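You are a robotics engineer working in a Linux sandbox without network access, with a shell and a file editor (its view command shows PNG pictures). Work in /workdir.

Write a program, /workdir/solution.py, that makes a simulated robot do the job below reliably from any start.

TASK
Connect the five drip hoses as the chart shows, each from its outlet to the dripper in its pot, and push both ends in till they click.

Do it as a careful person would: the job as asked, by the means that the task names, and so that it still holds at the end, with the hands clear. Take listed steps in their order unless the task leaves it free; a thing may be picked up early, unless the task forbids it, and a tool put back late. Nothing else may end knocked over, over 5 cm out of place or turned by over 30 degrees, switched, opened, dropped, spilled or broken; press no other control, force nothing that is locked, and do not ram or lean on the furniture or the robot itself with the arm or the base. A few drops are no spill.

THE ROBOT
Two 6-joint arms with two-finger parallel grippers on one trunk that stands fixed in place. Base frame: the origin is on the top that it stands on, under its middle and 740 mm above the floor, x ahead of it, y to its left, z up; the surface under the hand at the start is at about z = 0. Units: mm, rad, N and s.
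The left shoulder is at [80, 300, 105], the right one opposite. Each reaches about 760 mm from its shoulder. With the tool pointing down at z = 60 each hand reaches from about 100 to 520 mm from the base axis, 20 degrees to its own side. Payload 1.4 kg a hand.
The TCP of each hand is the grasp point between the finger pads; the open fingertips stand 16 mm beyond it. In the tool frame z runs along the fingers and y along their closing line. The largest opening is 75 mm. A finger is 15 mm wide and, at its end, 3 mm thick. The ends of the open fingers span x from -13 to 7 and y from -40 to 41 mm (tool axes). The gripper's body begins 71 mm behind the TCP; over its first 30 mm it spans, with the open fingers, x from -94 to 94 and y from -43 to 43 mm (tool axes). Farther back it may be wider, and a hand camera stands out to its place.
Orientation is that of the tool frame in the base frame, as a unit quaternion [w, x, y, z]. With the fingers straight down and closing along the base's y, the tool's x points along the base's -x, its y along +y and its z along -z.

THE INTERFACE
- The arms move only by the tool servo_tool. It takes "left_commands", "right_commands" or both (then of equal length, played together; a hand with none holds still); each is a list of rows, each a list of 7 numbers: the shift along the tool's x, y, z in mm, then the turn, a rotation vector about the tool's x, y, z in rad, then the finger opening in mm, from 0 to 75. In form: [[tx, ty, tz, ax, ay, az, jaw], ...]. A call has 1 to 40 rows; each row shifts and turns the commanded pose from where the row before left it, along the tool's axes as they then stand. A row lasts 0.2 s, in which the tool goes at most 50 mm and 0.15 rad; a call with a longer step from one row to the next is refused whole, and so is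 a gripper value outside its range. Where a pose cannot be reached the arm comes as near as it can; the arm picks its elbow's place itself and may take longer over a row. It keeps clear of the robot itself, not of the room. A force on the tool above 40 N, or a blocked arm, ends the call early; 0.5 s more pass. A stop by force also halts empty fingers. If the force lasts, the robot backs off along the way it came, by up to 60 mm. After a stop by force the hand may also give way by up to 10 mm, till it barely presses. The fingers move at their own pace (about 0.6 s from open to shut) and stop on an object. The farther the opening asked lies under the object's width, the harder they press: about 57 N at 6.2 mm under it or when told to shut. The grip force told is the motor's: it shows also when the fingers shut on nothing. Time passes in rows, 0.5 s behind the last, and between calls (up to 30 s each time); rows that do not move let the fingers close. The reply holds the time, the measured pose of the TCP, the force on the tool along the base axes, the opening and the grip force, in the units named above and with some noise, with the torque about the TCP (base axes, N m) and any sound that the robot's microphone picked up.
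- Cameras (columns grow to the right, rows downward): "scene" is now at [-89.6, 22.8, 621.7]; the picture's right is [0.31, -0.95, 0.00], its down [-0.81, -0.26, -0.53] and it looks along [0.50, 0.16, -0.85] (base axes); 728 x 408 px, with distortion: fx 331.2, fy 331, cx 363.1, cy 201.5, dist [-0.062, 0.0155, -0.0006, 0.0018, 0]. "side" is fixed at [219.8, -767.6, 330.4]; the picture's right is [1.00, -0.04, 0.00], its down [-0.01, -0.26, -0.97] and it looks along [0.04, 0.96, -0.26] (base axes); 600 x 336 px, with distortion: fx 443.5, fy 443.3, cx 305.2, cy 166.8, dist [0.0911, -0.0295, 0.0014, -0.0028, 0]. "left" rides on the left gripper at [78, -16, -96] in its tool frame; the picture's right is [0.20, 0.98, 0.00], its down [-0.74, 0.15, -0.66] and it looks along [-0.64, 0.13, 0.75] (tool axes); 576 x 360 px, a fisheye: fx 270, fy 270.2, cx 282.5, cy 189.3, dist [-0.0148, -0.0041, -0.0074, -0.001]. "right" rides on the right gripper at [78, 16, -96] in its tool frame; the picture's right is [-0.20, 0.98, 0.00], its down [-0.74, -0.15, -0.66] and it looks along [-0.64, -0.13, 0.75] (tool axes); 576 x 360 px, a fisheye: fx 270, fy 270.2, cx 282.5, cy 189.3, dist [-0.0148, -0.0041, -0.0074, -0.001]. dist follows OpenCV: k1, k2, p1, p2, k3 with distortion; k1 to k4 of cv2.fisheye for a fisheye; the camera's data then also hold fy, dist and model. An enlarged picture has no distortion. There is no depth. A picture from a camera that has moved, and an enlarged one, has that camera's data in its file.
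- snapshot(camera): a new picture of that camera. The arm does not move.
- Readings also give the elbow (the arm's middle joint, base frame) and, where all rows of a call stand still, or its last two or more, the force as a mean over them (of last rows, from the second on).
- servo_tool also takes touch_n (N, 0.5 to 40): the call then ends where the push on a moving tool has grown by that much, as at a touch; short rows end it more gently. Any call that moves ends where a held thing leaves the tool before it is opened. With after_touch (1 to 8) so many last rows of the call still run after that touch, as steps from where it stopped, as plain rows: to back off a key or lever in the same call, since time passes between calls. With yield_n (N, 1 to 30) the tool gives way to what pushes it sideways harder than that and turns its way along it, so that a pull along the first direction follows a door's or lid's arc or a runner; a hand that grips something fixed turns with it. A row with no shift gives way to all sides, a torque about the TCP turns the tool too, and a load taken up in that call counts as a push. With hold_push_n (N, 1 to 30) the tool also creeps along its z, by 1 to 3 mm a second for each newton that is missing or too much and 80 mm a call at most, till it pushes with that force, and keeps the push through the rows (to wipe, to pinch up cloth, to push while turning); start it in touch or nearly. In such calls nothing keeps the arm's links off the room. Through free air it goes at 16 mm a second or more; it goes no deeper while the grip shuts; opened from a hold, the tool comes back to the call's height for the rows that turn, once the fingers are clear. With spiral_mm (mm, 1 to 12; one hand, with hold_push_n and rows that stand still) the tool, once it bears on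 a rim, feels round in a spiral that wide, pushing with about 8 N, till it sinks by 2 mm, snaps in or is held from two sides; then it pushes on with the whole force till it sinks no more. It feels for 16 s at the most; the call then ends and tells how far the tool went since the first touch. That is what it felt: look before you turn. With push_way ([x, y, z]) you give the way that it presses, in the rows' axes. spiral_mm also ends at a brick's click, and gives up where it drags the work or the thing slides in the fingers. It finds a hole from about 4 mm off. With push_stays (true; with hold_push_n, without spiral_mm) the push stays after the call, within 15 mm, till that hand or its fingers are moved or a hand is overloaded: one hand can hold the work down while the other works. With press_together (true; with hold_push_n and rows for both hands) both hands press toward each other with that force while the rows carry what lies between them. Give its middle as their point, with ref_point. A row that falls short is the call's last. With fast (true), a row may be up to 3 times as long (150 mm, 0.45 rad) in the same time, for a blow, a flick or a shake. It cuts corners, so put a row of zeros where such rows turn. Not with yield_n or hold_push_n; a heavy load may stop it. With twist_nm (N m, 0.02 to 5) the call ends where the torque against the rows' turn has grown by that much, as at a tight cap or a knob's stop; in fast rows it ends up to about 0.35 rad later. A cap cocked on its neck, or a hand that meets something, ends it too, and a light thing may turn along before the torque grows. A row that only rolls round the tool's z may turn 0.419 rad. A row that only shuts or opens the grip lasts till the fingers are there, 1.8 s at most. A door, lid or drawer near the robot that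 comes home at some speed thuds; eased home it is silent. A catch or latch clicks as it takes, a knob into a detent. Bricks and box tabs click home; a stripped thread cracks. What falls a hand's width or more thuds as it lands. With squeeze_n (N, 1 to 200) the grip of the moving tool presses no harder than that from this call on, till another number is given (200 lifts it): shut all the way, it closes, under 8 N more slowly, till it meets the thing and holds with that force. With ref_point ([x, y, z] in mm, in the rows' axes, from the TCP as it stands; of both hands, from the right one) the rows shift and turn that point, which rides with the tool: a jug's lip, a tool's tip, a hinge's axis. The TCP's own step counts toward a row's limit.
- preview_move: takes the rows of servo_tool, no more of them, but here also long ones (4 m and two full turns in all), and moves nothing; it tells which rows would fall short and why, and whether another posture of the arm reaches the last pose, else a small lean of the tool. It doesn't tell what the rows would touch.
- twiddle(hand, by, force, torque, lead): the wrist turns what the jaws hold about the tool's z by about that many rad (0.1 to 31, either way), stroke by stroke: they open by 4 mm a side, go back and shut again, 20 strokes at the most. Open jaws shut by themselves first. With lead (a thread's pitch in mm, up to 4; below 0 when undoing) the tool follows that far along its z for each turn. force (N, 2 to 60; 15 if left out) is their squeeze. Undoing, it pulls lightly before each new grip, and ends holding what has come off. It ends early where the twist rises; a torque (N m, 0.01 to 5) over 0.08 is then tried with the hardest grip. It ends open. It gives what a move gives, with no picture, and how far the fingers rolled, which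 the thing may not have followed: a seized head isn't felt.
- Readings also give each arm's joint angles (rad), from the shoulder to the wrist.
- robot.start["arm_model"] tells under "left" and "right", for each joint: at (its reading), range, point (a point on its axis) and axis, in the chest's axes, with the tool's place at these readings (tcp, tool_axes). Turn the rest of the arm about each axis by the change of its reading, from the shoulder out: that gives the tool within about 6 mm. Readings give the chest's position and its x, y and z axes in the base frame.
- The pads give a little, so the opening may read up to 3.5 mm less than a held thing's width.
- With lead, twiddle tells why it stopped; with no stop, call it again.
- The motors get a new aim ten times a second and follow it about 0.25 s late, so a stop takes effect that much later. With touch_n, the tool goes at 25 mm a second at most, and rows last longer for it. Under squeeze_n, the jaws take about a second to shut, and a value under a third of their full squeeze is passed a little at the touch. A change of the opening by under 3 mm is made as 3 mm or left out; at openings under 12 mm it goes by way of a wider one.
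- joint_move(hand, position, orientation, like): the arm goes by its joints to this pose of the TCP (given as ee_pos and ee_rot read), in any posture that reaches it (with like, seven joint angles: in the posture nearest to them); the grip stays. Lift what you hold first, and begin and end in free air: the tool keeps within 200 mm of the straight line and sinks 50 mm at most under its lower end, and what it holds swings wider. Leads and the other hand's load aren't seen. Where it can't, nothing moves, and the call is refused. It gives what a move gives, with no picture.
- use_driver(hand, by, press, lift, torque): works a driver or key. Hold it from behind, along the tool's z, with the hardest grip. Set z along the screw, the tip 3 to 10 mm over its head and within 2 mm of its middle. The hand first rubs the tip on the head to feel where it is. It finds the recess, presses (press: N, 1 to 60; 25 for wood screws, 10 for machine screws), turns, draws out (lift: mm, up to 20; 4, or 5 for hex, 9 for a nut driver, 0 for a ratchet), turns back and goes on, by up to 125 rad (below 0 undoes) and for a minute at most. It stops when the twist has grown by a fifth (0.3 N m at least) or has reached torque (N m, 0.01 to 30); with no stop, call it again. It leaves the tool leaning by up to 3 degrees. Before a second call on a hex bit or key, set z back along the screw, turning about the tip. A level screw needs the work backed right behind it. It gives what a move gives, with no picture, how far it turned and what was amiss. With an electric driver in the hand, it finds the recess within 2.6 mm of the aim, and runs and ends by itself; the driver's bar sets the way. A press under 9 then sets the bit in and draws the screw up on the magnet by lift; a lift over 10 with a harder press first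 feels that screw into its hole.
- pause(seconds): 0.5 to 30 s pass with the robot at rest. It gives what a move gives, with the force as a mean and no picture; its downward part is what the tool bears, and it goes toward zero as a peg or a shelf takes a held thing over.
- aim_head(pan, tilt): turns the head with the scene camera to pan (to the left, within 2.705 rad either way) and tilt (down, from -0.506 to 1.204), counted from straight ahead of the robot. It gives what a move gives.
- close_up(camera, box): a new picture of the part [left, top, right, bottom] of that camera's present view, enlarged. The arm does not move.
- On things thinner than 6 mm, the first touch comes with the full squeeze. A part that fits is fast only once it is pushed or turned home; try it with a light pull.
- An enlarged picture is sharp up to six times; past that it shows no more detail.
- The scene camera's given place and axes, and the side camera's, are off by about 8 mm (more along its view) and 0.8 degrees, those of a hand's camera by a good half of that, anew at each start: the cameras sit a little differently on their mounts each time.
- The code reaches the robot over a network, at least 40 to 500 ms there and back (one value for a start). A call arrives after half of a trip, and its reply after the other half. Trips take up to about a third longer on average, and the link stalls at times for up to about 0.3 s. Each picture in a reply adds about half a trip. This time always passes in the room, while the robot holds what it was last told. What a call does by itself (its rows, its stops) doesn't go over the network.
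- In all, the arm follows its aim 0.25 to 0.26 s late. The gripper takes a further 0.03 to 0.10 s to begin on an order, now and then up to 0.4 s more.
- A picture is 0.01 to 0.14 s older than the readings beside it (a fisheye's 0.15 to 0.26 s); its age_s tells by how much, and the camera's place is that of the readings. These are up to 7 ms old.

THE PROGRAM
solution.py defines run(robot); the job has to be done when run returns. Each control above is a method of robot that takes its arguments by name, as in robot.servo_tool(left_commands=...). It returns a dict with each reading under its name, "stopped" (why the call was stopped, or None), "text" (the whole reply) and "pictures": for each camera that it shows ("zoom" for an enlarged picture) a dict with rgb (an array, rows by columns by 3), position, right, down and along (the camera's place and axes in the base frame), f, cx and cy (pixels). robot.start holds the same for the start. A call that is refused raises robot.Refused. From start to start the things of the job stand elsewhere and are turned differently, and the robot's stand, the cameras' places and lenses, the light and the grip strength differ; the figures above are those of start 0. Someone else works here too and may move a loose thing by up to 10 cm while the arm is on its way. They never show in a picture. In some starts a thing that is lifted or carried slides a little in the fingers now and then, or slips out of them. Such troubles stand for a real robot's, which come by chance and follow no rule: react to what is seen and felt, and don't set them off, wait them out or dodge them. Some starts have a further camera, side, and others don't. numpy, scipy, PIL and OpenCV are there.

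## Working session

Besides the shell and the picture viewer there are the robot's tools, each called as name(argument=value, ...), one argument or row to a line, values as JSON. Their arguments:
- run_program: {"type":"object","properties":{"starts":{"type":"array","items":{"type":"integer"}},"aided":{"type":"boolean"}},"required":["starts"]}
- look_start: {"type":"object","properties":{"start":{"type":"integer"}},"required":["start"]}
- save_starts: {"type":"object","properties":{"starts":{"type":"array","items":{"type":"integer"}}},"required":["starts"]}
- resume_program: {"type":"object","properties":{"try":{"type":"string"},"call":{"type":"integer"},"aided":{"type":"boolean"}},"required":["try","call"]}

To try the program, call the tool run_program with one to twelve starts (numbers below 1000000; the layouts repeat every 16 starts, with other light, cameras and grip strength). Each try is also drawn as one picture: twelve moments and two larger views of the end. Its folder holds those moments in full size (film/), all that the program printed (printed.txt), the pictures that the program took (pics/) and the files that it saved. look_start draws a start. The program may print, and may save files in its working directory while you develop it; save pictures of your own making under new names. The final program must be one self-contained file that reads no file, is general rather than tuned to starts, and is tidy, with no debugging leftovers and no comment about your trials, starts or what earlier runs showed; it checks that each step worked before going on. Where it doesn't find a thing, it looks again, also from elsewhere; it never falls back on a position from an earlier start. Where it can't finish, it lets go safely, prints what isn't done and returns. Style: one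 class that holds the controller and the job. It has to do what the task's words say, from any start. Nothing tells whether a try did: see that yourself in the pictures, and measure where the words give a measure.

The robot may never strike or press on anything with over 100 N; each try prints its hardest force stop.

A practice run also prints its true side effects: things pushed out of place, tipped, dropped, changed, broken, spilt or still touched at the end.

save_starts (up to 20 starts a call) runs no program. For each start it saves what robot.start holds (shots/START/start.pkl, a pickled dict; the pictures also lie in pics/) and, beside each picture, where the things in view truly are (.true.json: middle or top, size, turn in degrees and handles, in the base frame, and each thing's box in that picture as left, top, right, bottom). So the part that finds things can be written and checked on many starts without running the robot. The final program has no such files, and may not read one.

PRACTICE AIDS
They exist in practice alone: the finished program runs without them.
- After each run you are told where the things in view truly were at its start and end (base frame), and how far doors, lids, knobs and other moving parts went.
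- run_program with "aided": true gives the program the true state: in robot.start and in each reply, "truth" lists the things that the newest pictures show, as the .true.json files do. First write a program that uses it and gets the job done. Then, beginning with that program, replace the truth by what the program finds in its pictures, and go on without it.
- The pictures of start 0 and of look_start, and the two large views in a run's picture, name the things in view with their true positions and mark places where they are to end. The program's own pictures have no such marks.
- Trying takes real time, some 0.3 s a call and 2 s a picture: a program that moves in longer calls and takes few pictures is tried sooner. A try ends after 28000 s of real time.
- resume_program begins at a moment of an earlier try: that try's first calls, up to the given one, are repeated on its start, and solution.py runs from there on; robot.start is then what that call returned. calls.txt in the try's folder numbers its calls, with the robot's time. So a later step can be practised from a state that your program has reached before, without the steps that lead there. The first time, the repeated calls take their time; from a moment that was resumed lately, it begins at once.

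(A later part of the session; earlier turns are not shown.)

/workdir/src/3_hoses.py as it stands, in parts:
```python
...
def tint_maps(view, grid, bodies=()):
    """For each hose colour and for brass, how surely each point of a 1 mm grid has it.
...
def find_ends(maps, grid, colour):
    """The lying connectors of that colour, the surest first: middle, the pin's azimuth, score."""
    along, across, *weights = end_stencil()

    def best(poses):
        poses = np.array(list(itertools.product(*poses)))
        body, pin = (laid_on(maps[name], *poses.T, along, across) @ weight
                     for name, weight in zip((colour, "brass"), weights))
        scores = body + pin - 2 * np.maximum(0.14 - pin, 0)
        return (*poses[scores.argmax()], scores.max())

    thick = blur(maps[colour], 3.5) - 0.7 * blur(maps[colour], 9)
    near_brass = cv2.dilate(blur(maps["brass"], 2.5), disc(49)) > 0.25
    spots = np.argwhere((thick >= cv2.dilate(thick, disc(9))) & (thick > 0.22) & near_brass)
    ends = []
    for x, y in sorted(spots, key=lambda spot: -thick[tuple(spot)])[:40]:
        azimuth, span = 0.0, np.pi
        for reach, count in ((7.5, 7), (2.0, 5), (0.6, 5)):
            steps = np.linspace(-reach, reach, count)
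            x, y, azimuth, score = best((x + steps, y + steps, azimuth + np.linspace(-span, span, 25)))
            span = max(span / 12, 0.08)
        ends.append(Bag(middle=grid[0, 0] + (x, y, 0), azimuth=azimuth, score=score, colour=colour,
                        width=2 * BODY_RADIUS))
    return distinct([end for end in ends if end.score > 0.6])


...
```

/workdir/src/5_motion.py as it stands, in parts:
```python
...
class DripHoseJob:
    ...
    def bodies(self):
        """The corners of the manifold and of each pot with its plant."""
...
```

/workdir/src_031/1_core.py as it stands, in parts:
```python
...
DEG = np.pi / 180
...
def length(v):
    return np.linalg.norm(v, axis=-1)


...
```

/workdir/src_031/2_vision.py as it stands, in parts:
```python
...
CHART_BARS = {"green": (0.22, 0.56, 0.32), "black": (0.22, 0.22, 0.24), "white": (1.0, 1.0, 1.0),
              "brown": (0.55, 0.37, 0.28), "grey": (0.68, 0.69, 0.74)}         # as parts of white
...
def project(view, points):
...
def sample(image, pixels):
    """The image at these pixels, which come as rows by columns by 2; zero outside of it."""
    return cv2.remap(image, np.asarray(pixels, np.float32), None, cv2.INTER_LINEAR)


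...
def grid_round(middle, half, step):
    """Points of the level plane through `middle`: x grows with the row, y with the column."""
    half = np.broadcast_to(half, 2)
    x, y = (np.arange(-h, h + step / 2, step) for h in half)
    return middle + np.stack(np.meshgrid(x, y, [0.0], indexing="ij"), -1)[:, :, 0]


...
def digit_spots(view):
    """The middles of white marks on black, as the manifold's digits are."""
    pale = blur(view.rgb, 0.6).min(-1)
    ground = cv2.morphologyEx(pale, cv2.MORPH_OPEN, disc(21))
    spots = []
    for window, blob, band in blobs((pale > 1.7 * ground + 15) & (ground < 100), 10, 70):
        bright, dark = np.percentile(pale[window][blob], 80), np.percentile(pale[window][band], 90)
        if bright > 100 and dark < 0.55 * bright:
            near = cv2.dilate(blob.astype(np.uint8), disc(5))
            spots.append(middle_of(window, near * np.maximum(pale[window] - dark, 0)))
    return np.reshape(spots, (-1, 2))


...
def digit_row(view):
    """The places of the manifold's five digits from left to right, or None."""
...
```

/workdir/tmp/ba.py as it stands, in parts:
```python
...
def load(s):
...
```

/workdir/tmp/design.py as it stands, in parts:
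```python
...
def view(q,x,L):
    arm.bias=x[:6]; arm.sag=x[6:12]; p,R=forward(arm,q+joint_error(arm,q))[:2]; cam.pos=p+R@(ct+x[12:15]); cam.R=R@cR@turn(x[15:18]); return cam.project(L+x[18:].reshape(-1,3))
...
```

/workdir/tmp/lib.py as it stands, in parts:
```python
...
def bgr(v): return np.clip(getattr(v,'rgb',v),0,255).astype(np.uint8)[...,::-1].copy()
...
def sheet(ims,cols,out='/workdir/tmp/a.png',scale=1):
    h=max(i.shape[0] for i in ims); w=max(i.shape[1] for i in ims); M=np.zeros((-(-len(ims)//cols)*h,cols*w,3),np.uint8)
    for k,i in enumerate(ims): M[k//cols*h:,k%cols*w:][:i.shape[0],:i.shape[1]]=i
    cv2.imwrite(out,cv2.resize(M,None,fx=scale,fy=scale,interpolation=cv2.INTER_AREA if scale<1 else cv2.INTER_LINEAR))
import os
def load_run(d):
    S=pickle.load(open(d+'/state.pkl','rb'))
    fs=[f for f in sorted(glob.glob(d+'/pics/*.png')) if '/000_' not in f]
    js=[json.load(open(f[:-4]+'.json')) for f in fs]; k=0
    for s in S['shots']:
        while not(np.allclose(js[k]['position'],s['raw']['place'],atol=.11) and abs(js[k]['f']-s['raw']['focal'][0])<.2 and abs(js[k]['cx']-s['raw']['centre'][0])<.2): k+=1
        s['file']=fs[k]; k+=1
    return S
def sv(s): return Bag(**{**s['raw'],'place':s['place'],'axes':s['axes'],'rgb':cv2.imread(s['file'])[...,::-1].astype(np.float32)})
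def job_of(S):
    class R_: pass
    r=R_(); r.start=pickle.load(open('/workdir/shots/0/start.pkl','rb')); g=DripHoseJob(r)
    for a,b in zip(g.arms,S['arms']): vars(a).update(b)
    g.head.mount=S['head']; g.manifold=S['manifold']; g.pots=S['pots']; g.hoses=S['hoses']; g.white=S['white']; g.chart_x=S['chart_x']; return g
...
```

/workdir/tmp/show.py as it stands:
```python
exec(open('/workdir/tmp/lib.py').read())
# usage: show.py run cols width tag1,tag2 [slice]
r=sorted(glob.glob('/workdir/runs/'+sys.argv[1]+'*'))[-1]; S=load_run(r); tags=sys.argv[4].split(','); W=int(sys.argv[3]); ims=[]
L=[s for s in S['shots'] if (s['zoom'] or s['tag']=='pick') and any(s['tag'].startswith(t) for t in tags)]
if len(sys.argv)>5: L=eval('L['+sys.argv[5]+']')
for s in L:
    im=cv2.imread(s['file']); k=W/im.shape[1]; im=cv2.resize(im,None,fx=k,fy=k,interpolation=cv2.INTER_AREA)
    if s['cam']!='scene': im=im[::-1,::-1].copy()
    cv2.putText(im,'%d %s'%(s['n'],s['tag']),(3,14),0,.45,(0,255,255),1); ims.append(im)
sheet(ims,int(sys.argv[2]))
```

run_program(
  starts=[109,126],
  aided=true,
)

```text
start 109: the program ran to its end; ended at 2031 s after 1196 calls; force stops 0; side effects: none; picture: runs/040_start109/film.png
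truly, at the start (base frame, mm): green drip hose middle [206.0, -104.0, 3.0]; green hose connector middle [174.0, 120.0, 6.0], turned -168.0 degrees; green hose connector middle [242.0, -327.0, 6.0], turned -169.0 degrees; black drip hose middle [302.0, 18.0, 3.0]; black hose connector middle [306.0, 245.0, 6.0], turned 178.0 degrees; black hose connector middle [299.0, -208.0, 6.0], turned 178.0 degrees; white drip hose middle [155.0, -162.0, 3.0]; white hose connector middle [108.0, 59.0, 6.0], turned -169.0 degrees; white hose connector middle [201.0, -384.0, 6.0], turned -169.0 degrees; brown drip hose middle [242.0, 21.0, 3.0]; brown hose connector middle [243.0, 246.0, 6.0], turned 173.0 degrees; brown hose connector middle [285.0, -198.0, 6.0], turned -163.0 degrees; grey drip hose middle [205.0, -41.0, 4.0]; grey hose connector middle [214.0, 185.0, 6.0], turned -178.0 degrees; grey hose connector middle [203.0, -266.0, 6.0], turned -171.0 degrees; purple orchid pot middle [407.0, -272.0, 74.0], turned -95.0 degrees
truly, at the end (base frame, mm): green drip hose middle [348.0, -94.0, 50.0]; green hose connector middle [448.0, -25.0, 107.0], turned 9.0 degrees; green hose connector middle [244.0, -222.0, 6.0], turned -176.0 degrees; black drip hose middle [383.0, 79.0, 75.0]; black hose connector middle [398.0, 225.0, 108.0], turned -11.0 degrees; black hose connector middle [319.0, -109.0, 6.0], turned 171.0 degrees; white drip hose middle [280.0, -151.0, 54.0]; white hose connector middle [109.0, -31.0, 6.0], turned -97.0 degrees; white hose connector middle [387.0, -270.0, 107.0], turned -173.0 degrees; brown drip hose middle [389.0, -27.0, 58.0]; brown hose connector middle [453.0, 88.0, 107.0], turned -11.0 degrees; brown hose connector middle [281.0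, -196.0, 6.0], turned 155.0 degrees; grey drip hose middle [210.0, 17.0, 3.0]; grey hose connector middle [148.0, 231.0, 6.0], turned -146.0 degrees; grey hose connector middle [231.0, -203.0, 6.0], turned -120.0 degrees; red orchid pot middle [416.0, 234.0, 74.0], turned -63.0 degrees
The green hose: outlet 1 is not to be seen.
The black hose: outlet 2 is not to be seen.
The grey hose: outlet 5 is not to be seen.
The white hose: outlet 3 is not to be seen.
The green hose: outlet 1 is not to be seen.
The brown hose: outlet 4 is not to be seen.
The grey hose: outlet 5 is not to be seen.
The white hose: outlet 3 is not to be seen.
The green hose: outlet 1 is not to be seen.
The white hose: outlet 3 is not to be seen.
The white hose: outlet 3 is not to be seen.
The grey hose: outlet 5 is not to be seen.
The white hose: outlet 3 is not to be seen.
The grey hose: outlet 5 is not to be seen.
The white hose: a pose is out of reach.
The grey hose: outlet 5 is not to be seen.
The white hose: outlet 3 is not to be seen.
The grey hose: outlet 5 is not to be seen.
The white hose: outlet 3 is not to be seen.
The grey hose: outlet 5 is not to be seen.
The white hose: outlet 3 is not to be seen.
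The grey hose: outlet 5 is not to be seen.
The white hose: a pose is out of reach.
The grey hose: outlet 5 is not to be seen.
The white hose: outlet 3 is not to be seen.
The white hose: outlet 3 is not to be seen.
The white hose: outlet 3 is not to be seen.
The white hose: outlet 3 is not to be seen.
The grey hose: outlet 5 is not to be seen.
The white hose: outlet 3 is not to be seen.
The white hose: outlet 3 is not to be seen.
The white hose: outlet 3 is not to be seen.
The white hose: outlet 3 is not to be seen.
The white hose: outlet 3 is not to be seen.
The white hose: outlet 3 is not to be seen.
The white hose: outlet 3 is not to be seen.
Not done: the green hose is not clicked into outlet 1.
Not done: the black hose is not clicked into outlet 2.
Not done: the white hose is not clicked into outlet 3.
Not done: the brown hose is not clicked into outlet 4.
Not done: the grey hose is not clicked into outlet 5.
Not done: the grey hose is not clicked into the orange pot.

start 126: the program ran to its end; ended at 2036 s after 1140 calls; force stops 0; side effects: none; picture: runs/040_start126/film.png
truly, at the start (base frame, mm): green drip hose middle [244.0, 72.0, 5.0]; green hose connector middle [231.0, 294.0, 6.0], turned -173.0 degrees; green hose connector middle [270.0, -149.0, 6.0], turned -175.0 degrees; black drip hose middle [371.0, -48.0, 3.0]; black hose connector middle [334.0, 176.0, 6.0], turned -171.0 degrees; black hose connector middle [409.0, -271.0, 6.0], turned -171.0 degrees; white drip hose middle [253.0, -54.0, 3.0]; white hose connector middle [258.0, 171.0, 6.0], turned -175.0 degrees; white hose connector middle [249.0, -279.0, 6.0], turned -178.0 degrees; brown drip hose middle [310.0, 78.0, 3.0]; brown hose connector middle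 [288.0, 303.0, 6.0], turned -175.0 degrees; brown hose connector middle [331.0, -148.0, 6.0], turned -175.0 degrees; grey drip hose middle [225.0, 16.0, 3.0]; grey hose connector middle [221.0, 243.0, 6.0], turned -179.0 degrees; grey hose connector middle [230.0, -210.0, 6.0], turned -179.0 degrees; red orchid pot middle [453.0, 278.0, 74.0], turned -101.0 degrees
truly, at the end (base frame, mm): green drip hose middle [437.0, 24.0, 67.0]; green hose connector middle [429.0, 124.0, 53.0], turned 20.0 degrees; green hose connector middle [492.0, 21.0, 107.0], turned -169.0 degrees; black drip hose middle [378.0, -72.0, 42.0]; black hose connector middle [429.0, 74.0, 53.0], turned -56.0 degrees; black hose connector middle [397.0, -255.0, 6.0], turned -104.0 degrees; white drip hose middle [469.0, -88.0, 89.0]; white hose connector middle [429.0, 25.0, 53.0], turned 35.0 degrees; white hose connector middle [499.0, -236.0, 108.0], turned -170.0 degrees; brown drip hose middle [437.0, 4.0, 63.0]; brown hose connector middle [489.0, 139.0, 107.0], turned -11.0 degrees; brown hose connector middle [333.0, -152.0, 6.0], turned 99.0 degrees; grey drip hose middle [471.0, -9.0, 96.0]; grey hose connector middle [429.0, -76.0, 53.0], turned 57.0 degrees; grey hose connector middle [507.0, -96.0, 107.0], turned -170.0 degrees; red orchid pot middle [453.0, 278.0, 74.0], turned -101.0 degrees
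The green hose: outlet 1 is not to be seen.
The brown hose: outlet 4 is not to be seen.
The black hose: outlet 2 is not to be seen.
The grey hose: outlet 5 is not to be seen.
The white hose: outlet 3 is not to be seen.
The green hose: outlet 1 is not to be seen.
The grey hose: outlet 5 is not to be seen.
The brown hose: outlet 4 is not to be seen.
The grey hose: outlet 5 is not to be seen.
The green hose: outlet 1 is not to be seen.
The brown hose: outlet 4 is not to be seen.
The brown hose: it was not taken cleanly.
The green hose: outlet 1 is not to be seen.
The grey hose: outlet 5 is not to be seen.
The black hose: it was not taken cleanly.
The black hose: it was not taken cleanly.
The black hose: it was not taken cleanly.
The brown hose: it was not taken cleanly.
The black hose: it was not taken cleanly.
The brown hose: there is no room to take it.
The black hose: it was not taken cleanly.
Not done: the black hose is not clicked into the red pot.
Not done: the brown hose is not clicked into outlet 4.
```

```bash
cd /workdir; tmp/sum.sh 040
```

```text
## 040_start109
[62] green L o1 [177 119] -10 | [74] FAIL The green hose outlet 1 is not to be seen
[88] black L o2 [308 245] -10 | [101] FAIL The black hose outlet 2 is not to be seen
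[115] grey L o5 [218 186] -20 | [127] FAIL The grey hose outlet 5 is not to be seen
[141] white R o3 [ 209 -383] 10 | [155] FAIL The white hose outlet 3 is not to be seen
[170] brown L yellow [246 247] -10 | w-2.8 T3 16:4 25:4 27:2 27:2 27:4 SNAP 30:1
[220] green L o1 [148 164] 10 | [233] FAIL The green hose outlet 1 is not to be seen
[248] black L red [304 247] -10 | w-3.1 T1 16:2 25:1 27:1 27:4 27:6 SNAP 30:2
[292] brown R o4 [ 291 -191] 10 | [308] FAIL The brown hose outlet 4 is not to be seen
[322] grey L o5 [213 191] -20 | [335] FAIL The grey hose outlet 5 is not to be seen
[349] white R o3 [ 199 -385] 30 | [363] FAIL The white hose outlet 3 is not to be seen
[377] green R o1 [142 169] 10 | [389] FAIL The green hose outlet 1 is not to be seen
[404] white R purple [ 190 -387] 10 | w-4.8 T3 16:3 SNAP 25:3
[441] white R o3 [164 -21] -10 | [454] FAIL The white hose outlet 3 is not to be seen
[468] white R o3 [159 -23] 10 | [480] FAIL The white hose outlet 3 is not to be seen
[494] grey L o5 [209 193] -40 | [507] FAIL The grey hose outlet 5 is not to be seen
[522] green R blue [139 168] 10 | w-3.3 T5 16:6 25:5 27:3 SNAP 27:1
[563] white R o3 [154 -28] 50 | [576] FAIL The white hose outlet 3 is not to be seen
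[590] grey L o5 [203 197] -20 | [603] FAIL The grey hose outlet 5 is not to be seen
[617] white R o3 [151 -30] -30 | [627] FAIL The white hose a pose is out of reach
[640] grey L o5 [198 201] -40 | [652] FAIL The grey hose outlet 5 is not to be seen
[666] white R o3 [149 -35] -10 | [679] FAIL The white hose outlet 3 is not to be seen
[693] grey L o5 [192 203] -60 | [706] FAIL The grey hose outlet 5 is not to be seen
[720] white R o3 [144 -38] 70 | [733] FAIL The white hose outlet 3 is not to be seen
[747] grey L o5 [186 209] -20 | [760] FAIL The grey hose outlet 5 is not to be seen
[774] white R o3 [140 -41] 50 | [787] FAIL The white hose outlet 3 is not to be seen
[801] grey L o5 [179 213] -40 | [814] FAIL The grey hose outlet 5 is not to be seen
[828] white R o3 [138 -44] -30 | [837] FAIL The white hose a pose is out of reach
[850] grey L o5 [171 218] -60 | [863] FAIL The grey hose outlet 5 is not to be seen
[877] white R o3 [135 -47] -10 | [890] FAIL The white hose outlet 3 is not to be seen
[904] white L o3 [130 -50] -10 | [916] FAIL The white hose outlet 3 is not to be seen
[930] white L o3 [127 -47] -30 | [942] FAIL The white hose outlet 3 is not to be seen
[956] white L o3 [127 -46] -10 | [969] FAIL The white hose outlet 3 is not to be seen
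[983] grey L o5 [164 224] -20 | [996] FAIL The grey hose outlet 5 is not to be seen
[1010] white L o3 [124 -43] -30 | [1022] FAIL The white hose outlet 3 is not to be seen
[1036] white L o3 [123 -43] -70 | [1049] FAIL The white hose outlet 3 is not to be seen
[1063] white L o3 [122 -41] -10 | [1075] FAIL The white hose outlet 3 is not to be seen
[1089] white L o3 [119 -40] -30 | [1101] FAIL The white hose outlet 3 is not to be seen
[1115] white L o3 [118 -39] -70 | [1127] FAIL The white hose outlet 3 is not to be seen
[1141] white L o3 [117 -35] -10 | [1156] FAIL The white hose outlet 3 is not to be seen
[1170] white L o3 [115 -34] -30 | [1182] FAIL The white hose outlet 3 is not to be seen 
end 1182 2006 ring 
## 040_start126
[62] green L o1 [225 297] -10 | [75] FAIL The green hose outlet 1 is not to be seen
[89] brown R o4 [ 324 -146] 10 | [102] FAIL The brown hose outlet 4 is not to be seen
[116] black R o2 [ 402 -270] 10 | [128] FAIL The black hose outlet 2 is not to be seen
[142] grey R o5 [ 224 -209] 10 | [155] FAIL The grey hose outlet 5 is not to be seen
[169] white R o3 [ 243 -278] 10 | [181] FAIL The white hose outlet 3 is not to be seen
[195] green L o1 [219 300] -30 | [208] FAIL The green hose outlet 1 is not to be seen
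[222] grey R o5 [ 220 -212] -20 | [235] FAIL The grey hose outlet 5 is not to be seen
[249] brown L o4 [286 291] -20 | [266] FAIL The brown hose outlet 4 is not to be seen
[280] grey L o5 [227 207] -20 | [293] FAIL The grey hose outlet 5 is not to be seen
[308] white R purple [ 236 -282] 10 | w-3.8 T5 16:5 25:5 27:3 27:0 SNAP 27:2
[359] green L o1 [210 309] 10 | [372] FAIL The green hose outlet 1 is not to be seen
[387] brown L yellow [281 293] -10 | w-3.6 T0 16:1 25:1 SNAP 27:2
[429] brown L o4 [ 323 -148] 0 | [443] FAIL The brown hose outlet 4 is not to be seen
[457] brown L o4 [ 319 -147] -40 | [467] FAIL The brown hose it was not taken cleanly
[476] grey R orange [ 218 -217] 10 | w-3.1 T6 16:6 25:6 27:4 27:2 27:2 SNAP 30:2
[521] green R blue [ 274 -124] 10 | w-3.7 T2 16:3 25:2 27:1 27:3 27:5 SNAP 30:1
[564] green L o1 [240 225] -50 | [577] FAIL The green hose outlet 1 is not to be seen
[591] grey R o5 [255 160] 30 | [604] FAIL The grey hose outlet 5 is not to be seen
[618] grey R o5 [254 159] 10 | w-4.9 T1 16:3 SNAP 25:3
[657] white L MOVE [332 95] 12 [260 -35] 140 |
[679] white L MOVE [264 -31] 12 [230 -80] 150 |
[701] green R o1 [270 148] 20 | w-3.7 T4 16:4 25:4 SNAP 27:2
[738] white L o3 [251 -68] -10 | w-3.6 T1 16:2 SNAP 25:1
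[779] black L MOVE [318 7] 12 [200 99] 118 |
[802] black L o2 [197 101] -10 | w-3.2 T6 16:7 25:6 27:4 SNAP 27:2
[869] black R MOVE [ 363 -236] 5 [ 235 -170] -45 | [877] FAIL The black hose it was not taken cleanly
[908] black R MOVE [ 364 -204] 5 [ 235 -125] -55 | [915] FAIL The black hose it was not taken cleanly
[946] black R MOVE [ 364 -180] 5 [ 220 -110] -51 | [954] FAIL The black hose it was not taken cleanly
[985] brown R MOVE [368 -87] 5 [280 39] -74 | [996] FAIL The brown hose it was not taken cleanly
[1029] black R MOVE [ 350 -110] 5 [280 39] -72 | [1036] FAIL The black hose it was not taken cleanly
[1067] brown R MOVE [373 -61] 5 [280 69] -81 | [1069] FAIL The brown hose there is no room to take it
[1099] black R MOVE [348 -80] 5 [265 39] -75 | [1108] FAIL The black hose it was not taken cleanly 
end 1139 2031 ring  0.00 0.35
```

```bash
cd /workdir; sed -n 1,24p runs/040_start109/log.txt | cut -c1-170; grep -c digits runs/040_start109/log.txt; grep digits runs/040_start126/log.txt | cut -c1-50 | head -30 | paste - - -; python3 tmp/show.py 040_start109 4 320 set 0:4
```

```text
[54 85] adjust 8.3s head [ 2.4 -6.8  8.5] [-0.4  0.1  0.2] manifold [376.8 -16.9   0. ]
[54 85] left [ 4.  -2.3 -0.1] [-0.9 -0.   0.2  0.3 -0.6  0.5] [ 0.   2.5 -0.1  5.1 -7.5  0. ] [ 2.6 -1.7  7.4] [-0.2 -0.3 -0.1]
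[54 85] right [-6.   3.3  2.2] [ 0.1  0.2  0.1 -3.1  1.1 -0.6] [ 0.   2.1  0.   5.9 -2.1  0. ] [ -0.4   2.  -11. ] [ 0.1  0.4 -0.3]
[60 94] digits [39.4  0.7  0. ]
[62 94] green [(177, 119, 99, 1.11, 0), (249, -326, -79, 1.0, 0)]
[62 94] black [(308, 245, 89, 0.98, 0), (304, -207, -91, 0.92, 202)]
[62 94] white [(113, 58, 103, 0.93, 0), (209, -383, -77, 0.89, 0)]
[62 94] brown [(246, 247, 85, 1.05, 0), (291, -198, -69, 1.04, 88)]
[62 94] grey [(218, 186, 92, 1.0, 0), (210, -265, -83, 0.93, 0)]
[62 94] == green left PLUG outlet 1 [177.7 119.    6. ] -10
[64 105] seen [-1.   0.7  0. ] 0.4 1.14
[68 110] down off [-0.7  0.2 -0.1] w 24.1 F [0.7, 0.1, 4.7]
[69 112] shut off [-1.1  0.3 -0.1] w 11.2 F [-0.5, -0.3, 5.2]
[71 114] pin [-0.2  0.1 -0.1] [ 0.2 -0.  -0.3] 0.56
[74 120] pin [0.1 0.1 0. ] [ 0.3 -0.1 -0.6] 0.62
[74 120] socket [-1.8 -7.4 -2.1] 0.16
[74 120] FAIL The green hose outlet 1 is not to be seen
[86 144] digits [-0. -0.  0.]
[88 144] green [(172, 128, 116, 1.1, 0), (249, -246, -101, 1.1, 117)]
[88 144] black [(308, 245, 89, 0.99, 0), (304, -207, -91, 0.92, 201)]
[88 144] white [(113, 58, 103, 0.93, 0), (209, -383, -76, 0.88, 0)]
[88 144] brown [(246, 247, 85, 1.06, 0), (291, -198, -69, 1.03, 103)]
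[88 144] grey [(228, -245, -132, 1.05, 119), (218, 186, 92, 1.01, 0)]
[88 144] == black left PLUG outlet 2 [308.6 245.8   6. ] -10
40
[60 97] digits [41.4  1.2  0. ]	[87 151] digits [-0. -0.  0.]	[114 202] digits [ 0. -0.  0.]
[140 251] digits [-0. -0.  0.]	[167 300] digits [-0. -0.  0.]	[193 350] digits [-0. -0.  0.]
[220 401] digits [ 0. -0.  0.]	[247 451] digits [-0. -0.  0.]	[278 504] digits [-0. -0.  0.]
[305 553] digits [-0. -0.  0.]	[357 630] digits [-0. -0.  0.]	[384 680] digits [-0. -0.  0.]
[427 747] digits [0. 0. 0.]	[455 798] digits [-0.  0.  0.]	[473 828] digits [-0.  0.  0.]
[518 900] digits [-0.  0.  0.]	[562 971] digits False	[589 1020] digits [-0.   0.1  0. ]
[616 1069] digits [-41.6  -1.2   0. ]	[655 1131] digits [ 0.6 -0.1  0. ]	[677 1167] digits [ 0.4 -0.1  0. ]
[699 1201] digits [ 0.5 -0.   0. ]	[736 1264] digits [ 1.6 -0.2  0. ]	[777 1328] digits [ 1.6 -0.2  0. ]
[800 1363] digits False	[844 1431] digits False	[847 1431] digits False
[883 1511] digits False	[886 1511] digits False	[921 1588] digits FalseTraceback (most recent call last):
  File "/workdir/tmp/show.py", line 3, in <module>
    r=sorted(glob.glob('/workdir/runs/'+sys.argv[1]+'*'))[-1]; S=load_run(r); tags=sys.argv[4].split(','); W=int(sys.argv[3]); ims=[]
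                                                                 ~~~~~~~~^^^
  File "<string>", line 19, in load_run
IndexError: list index out of range
```

View /workdir/tmp/a.png

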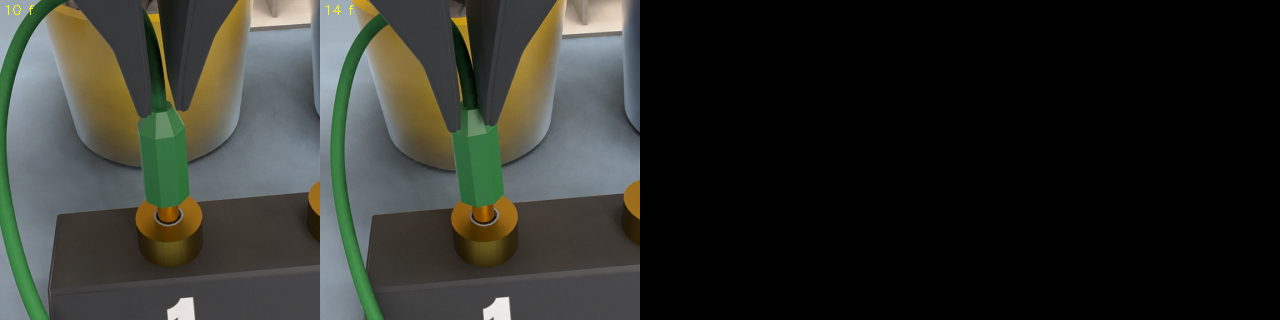

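```bash
cd /workdir; ls runs/040_start126/pics | wc -l; ls runs/040_start126/pics | tail -3; ls runs/040_start109/pics | wc -l; grep -E "seen|down|shut|FAIL|==" runs/040_start126/log.txt | awk -F'[][ ]' '$2>=457 && ($2<470 || $2>860)' | cut -c1-120; grep -E "^\[(844|866|869) " runs/040_start126/log.txt | cut -c1-150; du -sh runs; df -h . | tail -1
```

```text
720
996_left.png
998_left.json
998_left.png
610
[457 798] == brown left PLUG outlet 4 [ 319.3 -147.1    6. ] -40
[459 807] seen [ 0.6 -3.7  0. ] 0.1 1.00
[466 815] down off [ 0.2 -1.1 10.7] w 23.4 F [-0.4, -0.8, 3.9]
[467 817] shut off [-0.6 -2.7 11.8] w 0.0 F [-2.7, 3.2, 4.3]
[467 817] FAIL The brown hose it was not taken cleanly
[869 1483] == black right MOVE [ 363.9 -236.8    6. ] 5.0 [ 235.  -170.5    6. ] -45
[871 1492] seen [1.3 0.1 0. ] -5.0 0.74
[876 1499] down off [-2.5 -1.1 -5.3] w 23.6 F [-0.6, 0.5, 4.3]
[877 1501] shut off [-1.5 -0.5 -5.7] w 1.5 F [-2.1, -0.2, 1.4]
[877 1501] FAIL The black hose it was not taken cleanly
[908 1562] == black right MOVE [ 364.7 -204.5    6. ] 5.0 [ 235.  -125.5    6. ] -55
[910 1571] seen [1. 0. 0.] 0.0 1.00
[914 1576] down off [-1.8 -2.  -5.2] w 23.6 F [0.6, 1.0, 5.5]
[915 1578] shut off [ 0.9 -1.2 -5.6] w 2.0 F [-0.4, -0.4, 2.4]
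[915 1578] FAIL The black hose it was not taken cleanly
[946 1640] == black right MOVE [ 364.6 -180.4    6. ] 5.0 [ 220.  -110.5    6. ] -51
[948 1650] seen [1.3 0.2 0. ] 5.0 1.00
[953 1656] down off [-1.7 -0.5 -5.5] w 24.0 F [-3.7, -1.8, 3.1]
[954 1658] shut off [-0.9 -0.4 -5.7] w 1.6 F [-1.4, -1.6, 0.8]
[954 1658] FAIL The black hose it was not taken cleanly
[985 1720] == brown right MOVE [368.6 -87.4   6. ] 5.0 [280.   39.5   6. ] -74
[987 1729] seen [ 2.3 -0.1  0. ] 0.0 0.96
[995 1738] down off [-2.4 -0.9 -5.5] w 24.4 F [-5.3, -4.0, 1.8]
[996 1740] shut off [-1.1 -0.7 -5.5] w 1.8 F [-0.7, -0.2, 3.1]
[996 1740] FAIL The brown hose it was not taken cleanly
[1029 1802] == black right MOVE [ 350.6 -110.     6. ] 5.0 [280.   39.5   6. ] -72
[1031 1812] seen [0.6 0.2 0. ] 5.0 1.00
[1035 1818] down off [-1.2 -1.9 -5.1] w 24.3 F [-2.3, -0.8, 3.7]
[1036 1820] shut off [-0.1 -1.6 -5.3] w 1.6 F [-2.0, -1.3, 2.5]
[1036 1820] FAIL The black hose it was not taken cleanly
[1067 1883] == brown right MOVE [373.9 -61.2   6. ] 5.0 [280.   69.5   6. ] -81
[1069 1891] seen [ 0.3 -0.3  0. ] 5.0 0.99
[1069 1891] FAIL The brown hose there is no room to take it
[1099 1951] == black right MOVE [348.  -80.7   6. ] 5.0 [265.   39.5   6. ] -75
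[1101 1960] seen [-1.4 -2.5  0. ] 15.0 1.00
[1103 1962] seen [-0. -0.  0.] 0.0 1.00
[1107 1968] down off [-1.7 -1.5 -5. ] w 24.1 F [-1.0, -0.7, 4.0]
[1108 1970] shut off [ 1.2 -1.  -5. ] w 1.9 F [-2.3, 0.0, 2.2]
[1108 1970] FAIL The black hose it was not taken cleanly
[844 1431] digits False
[869 1483] green []
[869 1483] black [(449, 40, 100, 0.8, 0)]
[869 1483] white []
[869 1483] brown [(324, -151, -169, 1.11, 0)]
[869 1483] grey []
[869 1483] == black right MOVE [ 363.9 -236.8    6. ] 5.0 [ 235.  -170.5    6. ] -45
1.5G	runs
/dev/vda        252G  3.0G   79G   4% /
```

View /workdir/runs/040_start126/film.png

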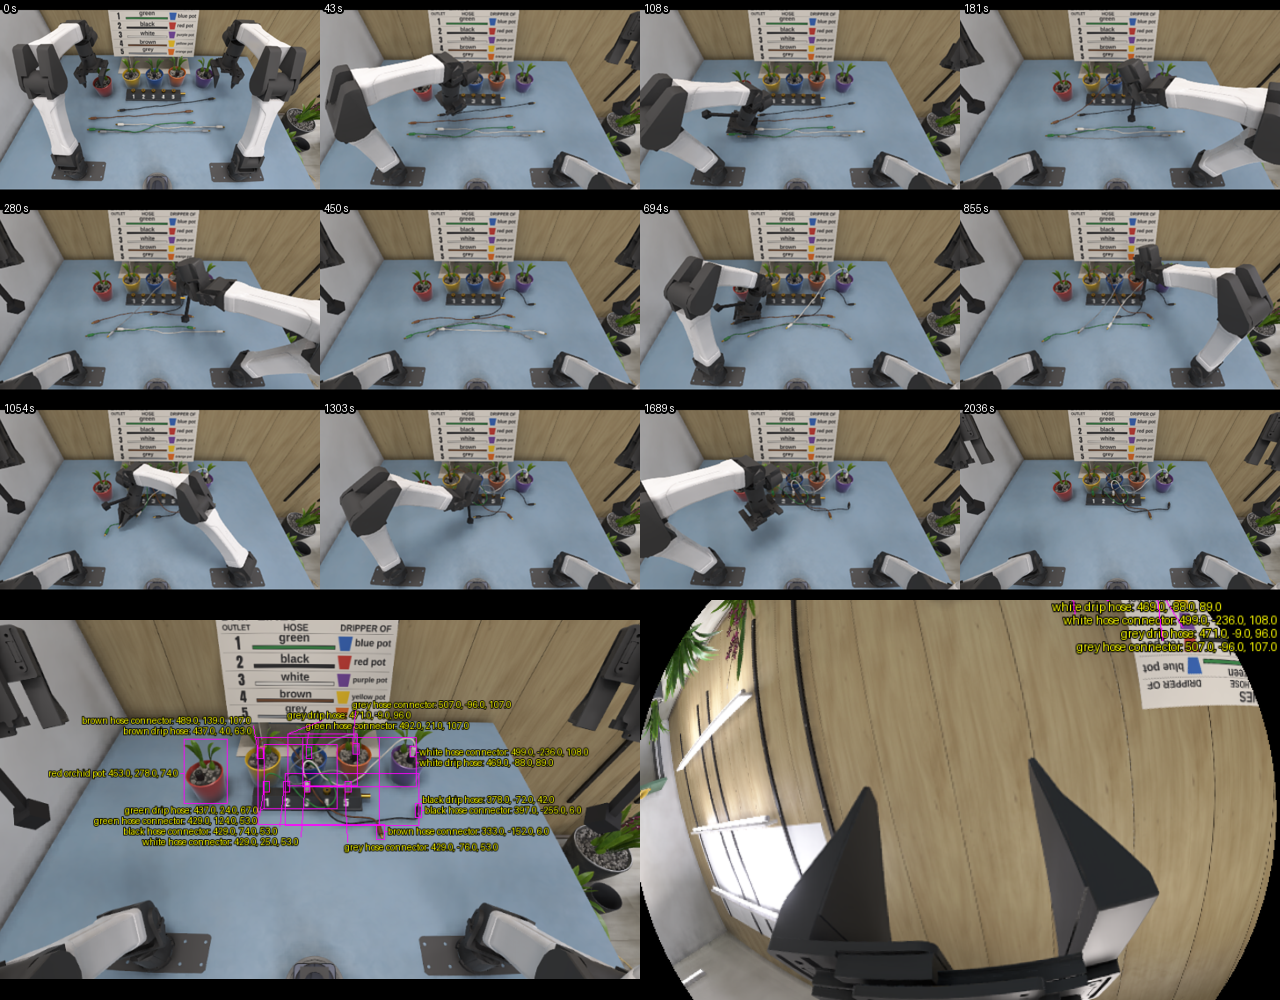

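```bash
cd /workdir; python3 - <<'E'
s=open('tmp/lib.py').read()
a=s.index("def load_run"); b=s.index("def sv(")
s=s[:a]+'''def load_run(d):
    S=pickle.load(open(d+'/state.pkl','rb')); keep=[]
    for s in S['shots']:
        fs=glob.glob(d+'/pics/%03d_*.png'%s['n'])+glob.glob(d+'/pics/%03d_*.png'%(s['n']+1))+glob.glob(d+'/pics/%03d_*.png'%(s['n']-1))+glob.glob(d+'/pics/%03d_*.png'%(s['n']+2))
        for f in fs:
            j=json.load(open(f[:-4]+'.json'))
            if np.allclose(j['position'],s['raw']['place'],atol=.11) and abs(j['f']-s['raw']['focal'][0])<.2 and abs(j['cx']-s['raw']['centre'][0])<.2 and np.allclose(j['along'],s['raw']['axes'][:,2],atol=.002):
                s['file']=f; keep.append(s); break
    S['all']=S['shots']; S['shots']=keep
    return S
def shot(S,n): return [s for s in S['shots'] if s['n']==n][0]
'''+s[b:]
open('tmp/lib.py','w').write(s)
E
python3 - <<'E'
exec(open('/workdir/tmp/lib.py').read())
S=load_run('runs/040_start126'); print(len(S['all']),len(S['shots']),[s['n'] for s in S['shots']][-30:])
ims=[bgr(sv(shot(S,459)))[::-1,::-1].copy()]
for s in S['shots']:
    if 843<=s['n']<=847: print(s['n'],s['cam'],s['tag']); ims.append(bgr(sv(s)))
sheet(ims[:4],2)
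E
```

```text
356 10 [8, 9, 10, 12, 140, 141, 142, 616, 617, 618]Traceback (most recent call last):
  File "<stdin>", line 3, in <module>
  File "<string>", line 24, in shot
IndexError: list index out of range
```

View /workdir/tmp/a.png

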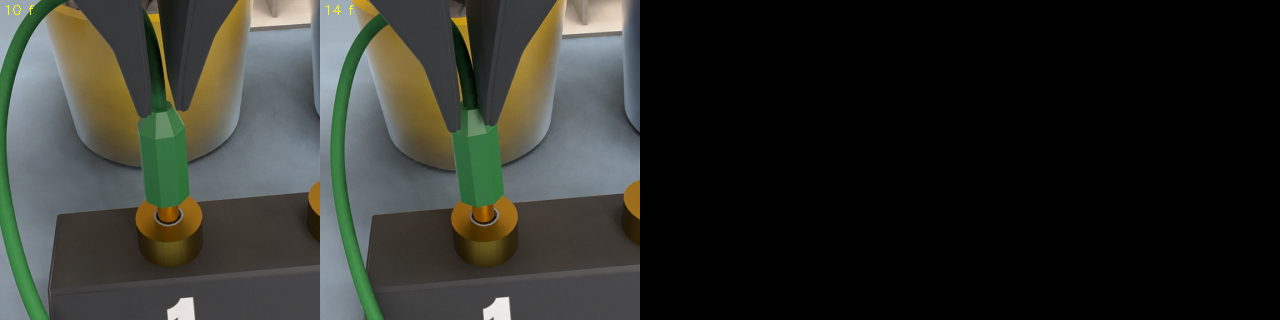

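```bash
cd /workdir; python3 - <<'E'
s=open('tmp/lib.py').read()
a=s.index("def load_run"); b=s.index("def shot(")
s=s[:a]+'''def load_run(d):
    S=pickle.load(open(d+'/state.pkl','rb'))
    fs=sorted([f for f in glob.glob(d+'/pics/*.png') if '/000_' not in f],key=lambda f:int(os.path.basename(f).split('_')[0]))
    js=[json.load(open(f[:-4]+'.json')) for f in fs]; k=0
    for s in S['shots']:
        while not(np.allclose(js[k]['position'],s['raw']['place'],atol=.11) and abs(js[k]['f']-s['raw']['focal'][0])<.2 and abs(js[k]['cx']-s['raw']['centre'][0])<.2): k+=1
        s['file']=fs[k]; k+=1
    return S
'''+s[b:]
open('tmp/lib.py','w').write(s)
E
rm tmp/a.png; python3 - <<'E'
exec(open('/workdir/tmp/lib.py').read())
S=load_run('runs/040_start126')
ims=[bgr(sv(shot(S,459)))[::-1,::-1].copy()]
for s in S['shots']:
    if 843<=s['n']<=847: print(s['n'],s['cam'],s['tag']); ims.append(bgr(sv(s)))
sheet(ims[:4],2)
E
```

```text
844 scene table
845 scene table
846 scene table
847 scene fly
```

View /workdir/tmp/a.png

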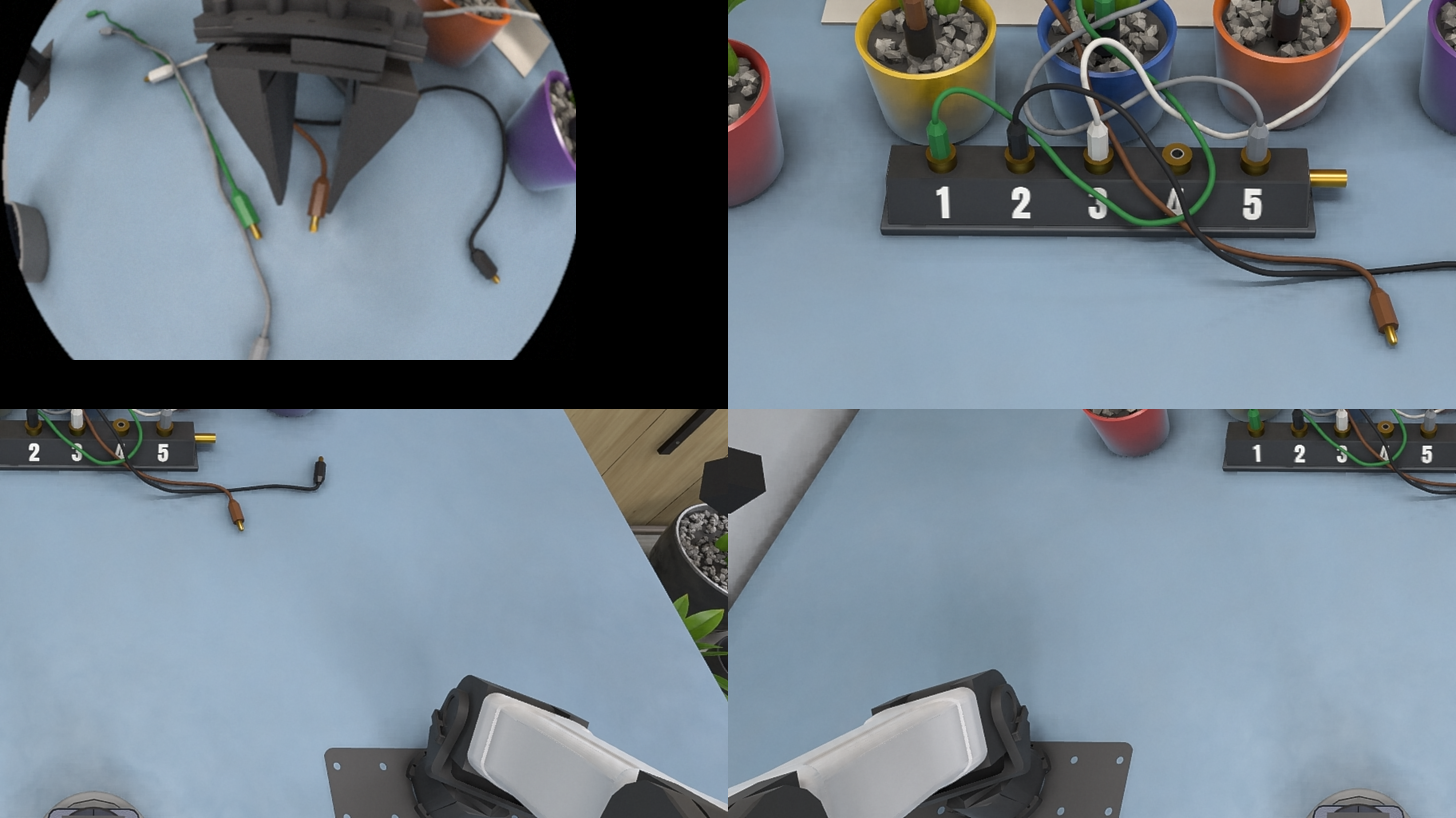

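```bash
cd /workdir; python3 - <<'E'
p='/workdir/src/2_vision.py'; s=open(p).read()
s=s.replace('''        if bright > 100 and dark < 0.55 * bright:
''','''        red, _, blue = np.median(view.rgb[window][band], 0)
        if bright > 100 and dark < 0.55 * bright and red < 1.6 * blue + 10:        # not a ring on brass
''')
open(p,'w').write(s)
E
cat > tmp/t1.py <<'E'
exec(open('/workdir/tmp/lib.py').read())
for r in ('040_start126','040_start109'):
    S=load_run('runs/'+r); out=[]
    for s in S['shots']:
        if s['cam']=='scene' and s['tag']=='table' and s['raw']['focal'][0]>800:
            d=digit_row(sv(s)); out.append(None if d is None else round(d[2,0]))
    print(out)
S=load_run('runs/040_start126'); g=job_of(S); s=shot(S,845)
grid=grid_round(np.array([270,-245.5,6]),(230,245),1.); M=tint_maps(sv(s),grid,g.bodies())
print([(e.middle,e.azimuth/DEG,e.score) for e in find_ends(M,grid,'black')])
v=sv(s); im=bgr(sample(v.rgb,project(v,grid)))[300:420,180:300]
sheet([im[::-1,::-1]]+[np.uint8(np.dstack([M[k][300:420,180:300]]*3)*255)[::-1,::-1] for k in ('black','brass','brown')],4,scale=3)
E
python3 tmp/t1.py
```

```text
[402, 402, 402, 402, 402, 402, 402, 402, 402, 402, None, None, None, None, None, None, None, None, None, None, None, None, 402, 402, 402, 402, 407, 407, None, None, None, None, None, None, None, None, None]
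[356, 356, 356, 356, 356, None, None, None, None, 356, 356, 356, 356, 356, None, 356, 356, 356, 356, None, 356, 356, 356, 356, 356, 356, 356, 356, 356, 356, 356, 356, 356, 356, 356, 356, 356, 356, 356, 356, 356, 356, 356, 356]
[]
```

View /workdir/tmp/a.png

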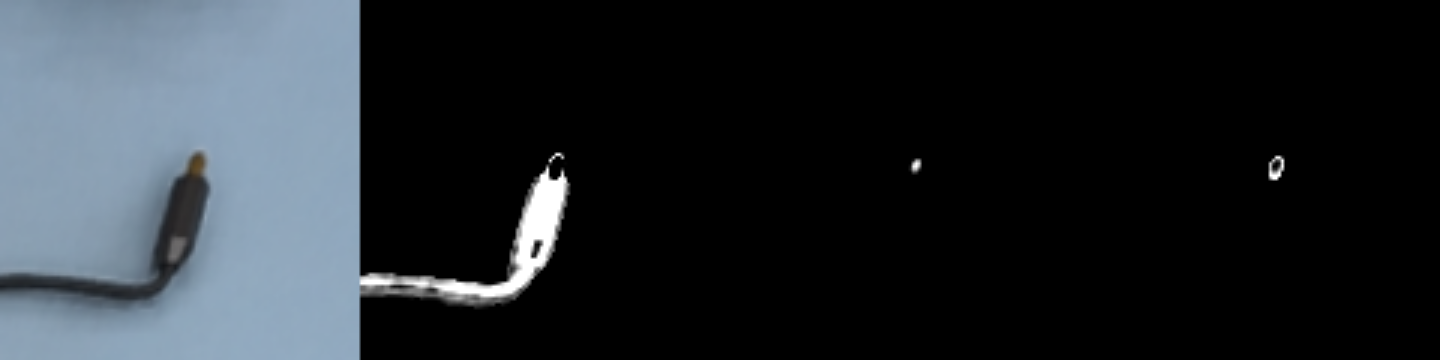

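```bash
cd /workdir; cat > tmp/t2.py <<'E'
exec(open('/workdir/tmp/lib.py').read())
import collections
hit=[];fp=[];miss=[]
for r in sys.argv[1:]:
  for d in glob.glob('runs/'+r+'*'):
    S=load_run(d); g=job_of(S); seen=set()
    for h in g.hoses:
        for k in h.sockets: k.taken=False
    for s in S['shots']:
        if s['cam']=='scene' and s['tag']=='table' and s['raw']['focal'][0]<800 and s['zoom']:
            side=np.sign(s['axes'][1,2]); T=[t for t in s['truth'] if t['name'].endswith('connector') and t['centre'][2]<15 and t['centre'][1]*side>15]
            key=tuple(tuple(np.int32(t['centre'])//8) for t in T)
            if key in seen: continue
            seen.add(key)
            grid=grid_round(np.array([270,245.5*side,6]),(230,245),1.); M=tint_maps(sv(s),grid,g.bodies())
            for col in CHART_BARS:
                E=find_ends(M,grid,col); tt=[np.array(t['centre']) for t in T if t['name'].startswith(col)]
                for t in tt:
                    e=[e for e in E if length(e.middle-t)<22]
                    (hit if e else miss).append((round(float(e[0].score),2) if e else 0,d[5:],s['n'],col,t[:2].tolist()))
                fp+=[(round(float(e.score),2),d[5:],s['n'],col,e.middle[:2].round().tolist()) for e in E if abs(e.middle[1])>25 and not any(length(e.middle-t)<22 for t in tt)]
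print(len(hit),'low',sorted(hit)[:6]); print('miss',len(miss),miss[:10]); print('fp',len(fp),sorted(fp)[::-1][:8])
E
sed -i 's/disc(49)) > 0.25/disc(49)) > 0.1/; s/scores = body + pin - 2 \* np.maximum(0.14 - pin, 0)/scores = body + pin - 2 * np.maximum(0.12 - pin, 0)/' src/3_hoses.py; time python3 tmp/t2.py 040 031
```

```text
215 low [(0.61, '040_start109', 493, 'black', [320.0, -109.0]), (0.62, '040_start126', 845, 'black', [396.0, -256.0]), (0.63, '040_start109', 639, 'black', [320.0, -109.0]), (0.65, '040_start109', 520, 'black', [320.0, -109.0]), (0.65, '040_start126', 801, 'black', [401.0, -274.0]), (0.68, '040_start109', 665, 'black', [320.0, -109.0])]
miss 17 [(0, '040_start109', 376, 'black', [320.0, -109.0]), (0, '040_start109', 440, 'black', [320.0, -109.0]), (0, '040_start109', 562, 'black', [320.0, -109.0]), (0, '031_start109', 60, 'green', [174.0, 120.0]), (0, '031_start109', 60, 'black', [306.0, 245.0]), (0, '031_start109', 60, 'brown', [243.0, 246.0]), (0, '031_start109', 60, 'grey', [214.0, 185.0]), (0, '031_start109', 104, 'green', [173.0, 118.0]), (0, '031_start109', 104, 'black', [306.0, 245.0]), (0, '031_start109', 104, 'brown', [243.0, 246.0])]
fp 3 [(0.65, '040_start109', 493, 'brown', [323.0, -108.0]), (0.65, '040_start109', 376, 'brown', [323.0, -108.0]), (0.63, '040_start109', 520, 'brown', [323.0, -108.0])]
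real	0m42.204s
user	1m10.990s
sys	0m0.994s
```

```bash
cd /workdir; cat > tmp/t1.py <<'E'
exec(open('/workdir/tmp/lib.py').read())
ims=[]
for r,n,c in (('040_start109',376,(320,-109)),('040_start126',801,(401,-274))):
    S=load_run('runs/'+r); g=job_of(S); s=shot(S,n); print(g.manifold.place)
    grid=grid_round(np.array([270,-245.5,6]),(230,245),1.); M=tint_maps(sv(s),grid,g.bodies())
    v=sv(s); w=np.s_[c[0]-40-50:c[0]-40+50,c[1]+490-50:c[1]+490+50]; im=bgr(sample(v.rgb,project(v,grid)))[w]
    ims+=[im[::-1,::-1]]+[np.uint8(np.dstack([M[k][w]]*3)*255)[::-1,::-1] for k in ('black','brass','brown')]
sheet(ims,4,scale=3)
E
python3 tmp/t1.py
```

```text
[416.23 -16.09   0.  ]
[422.76  25.91   0.  ]
```

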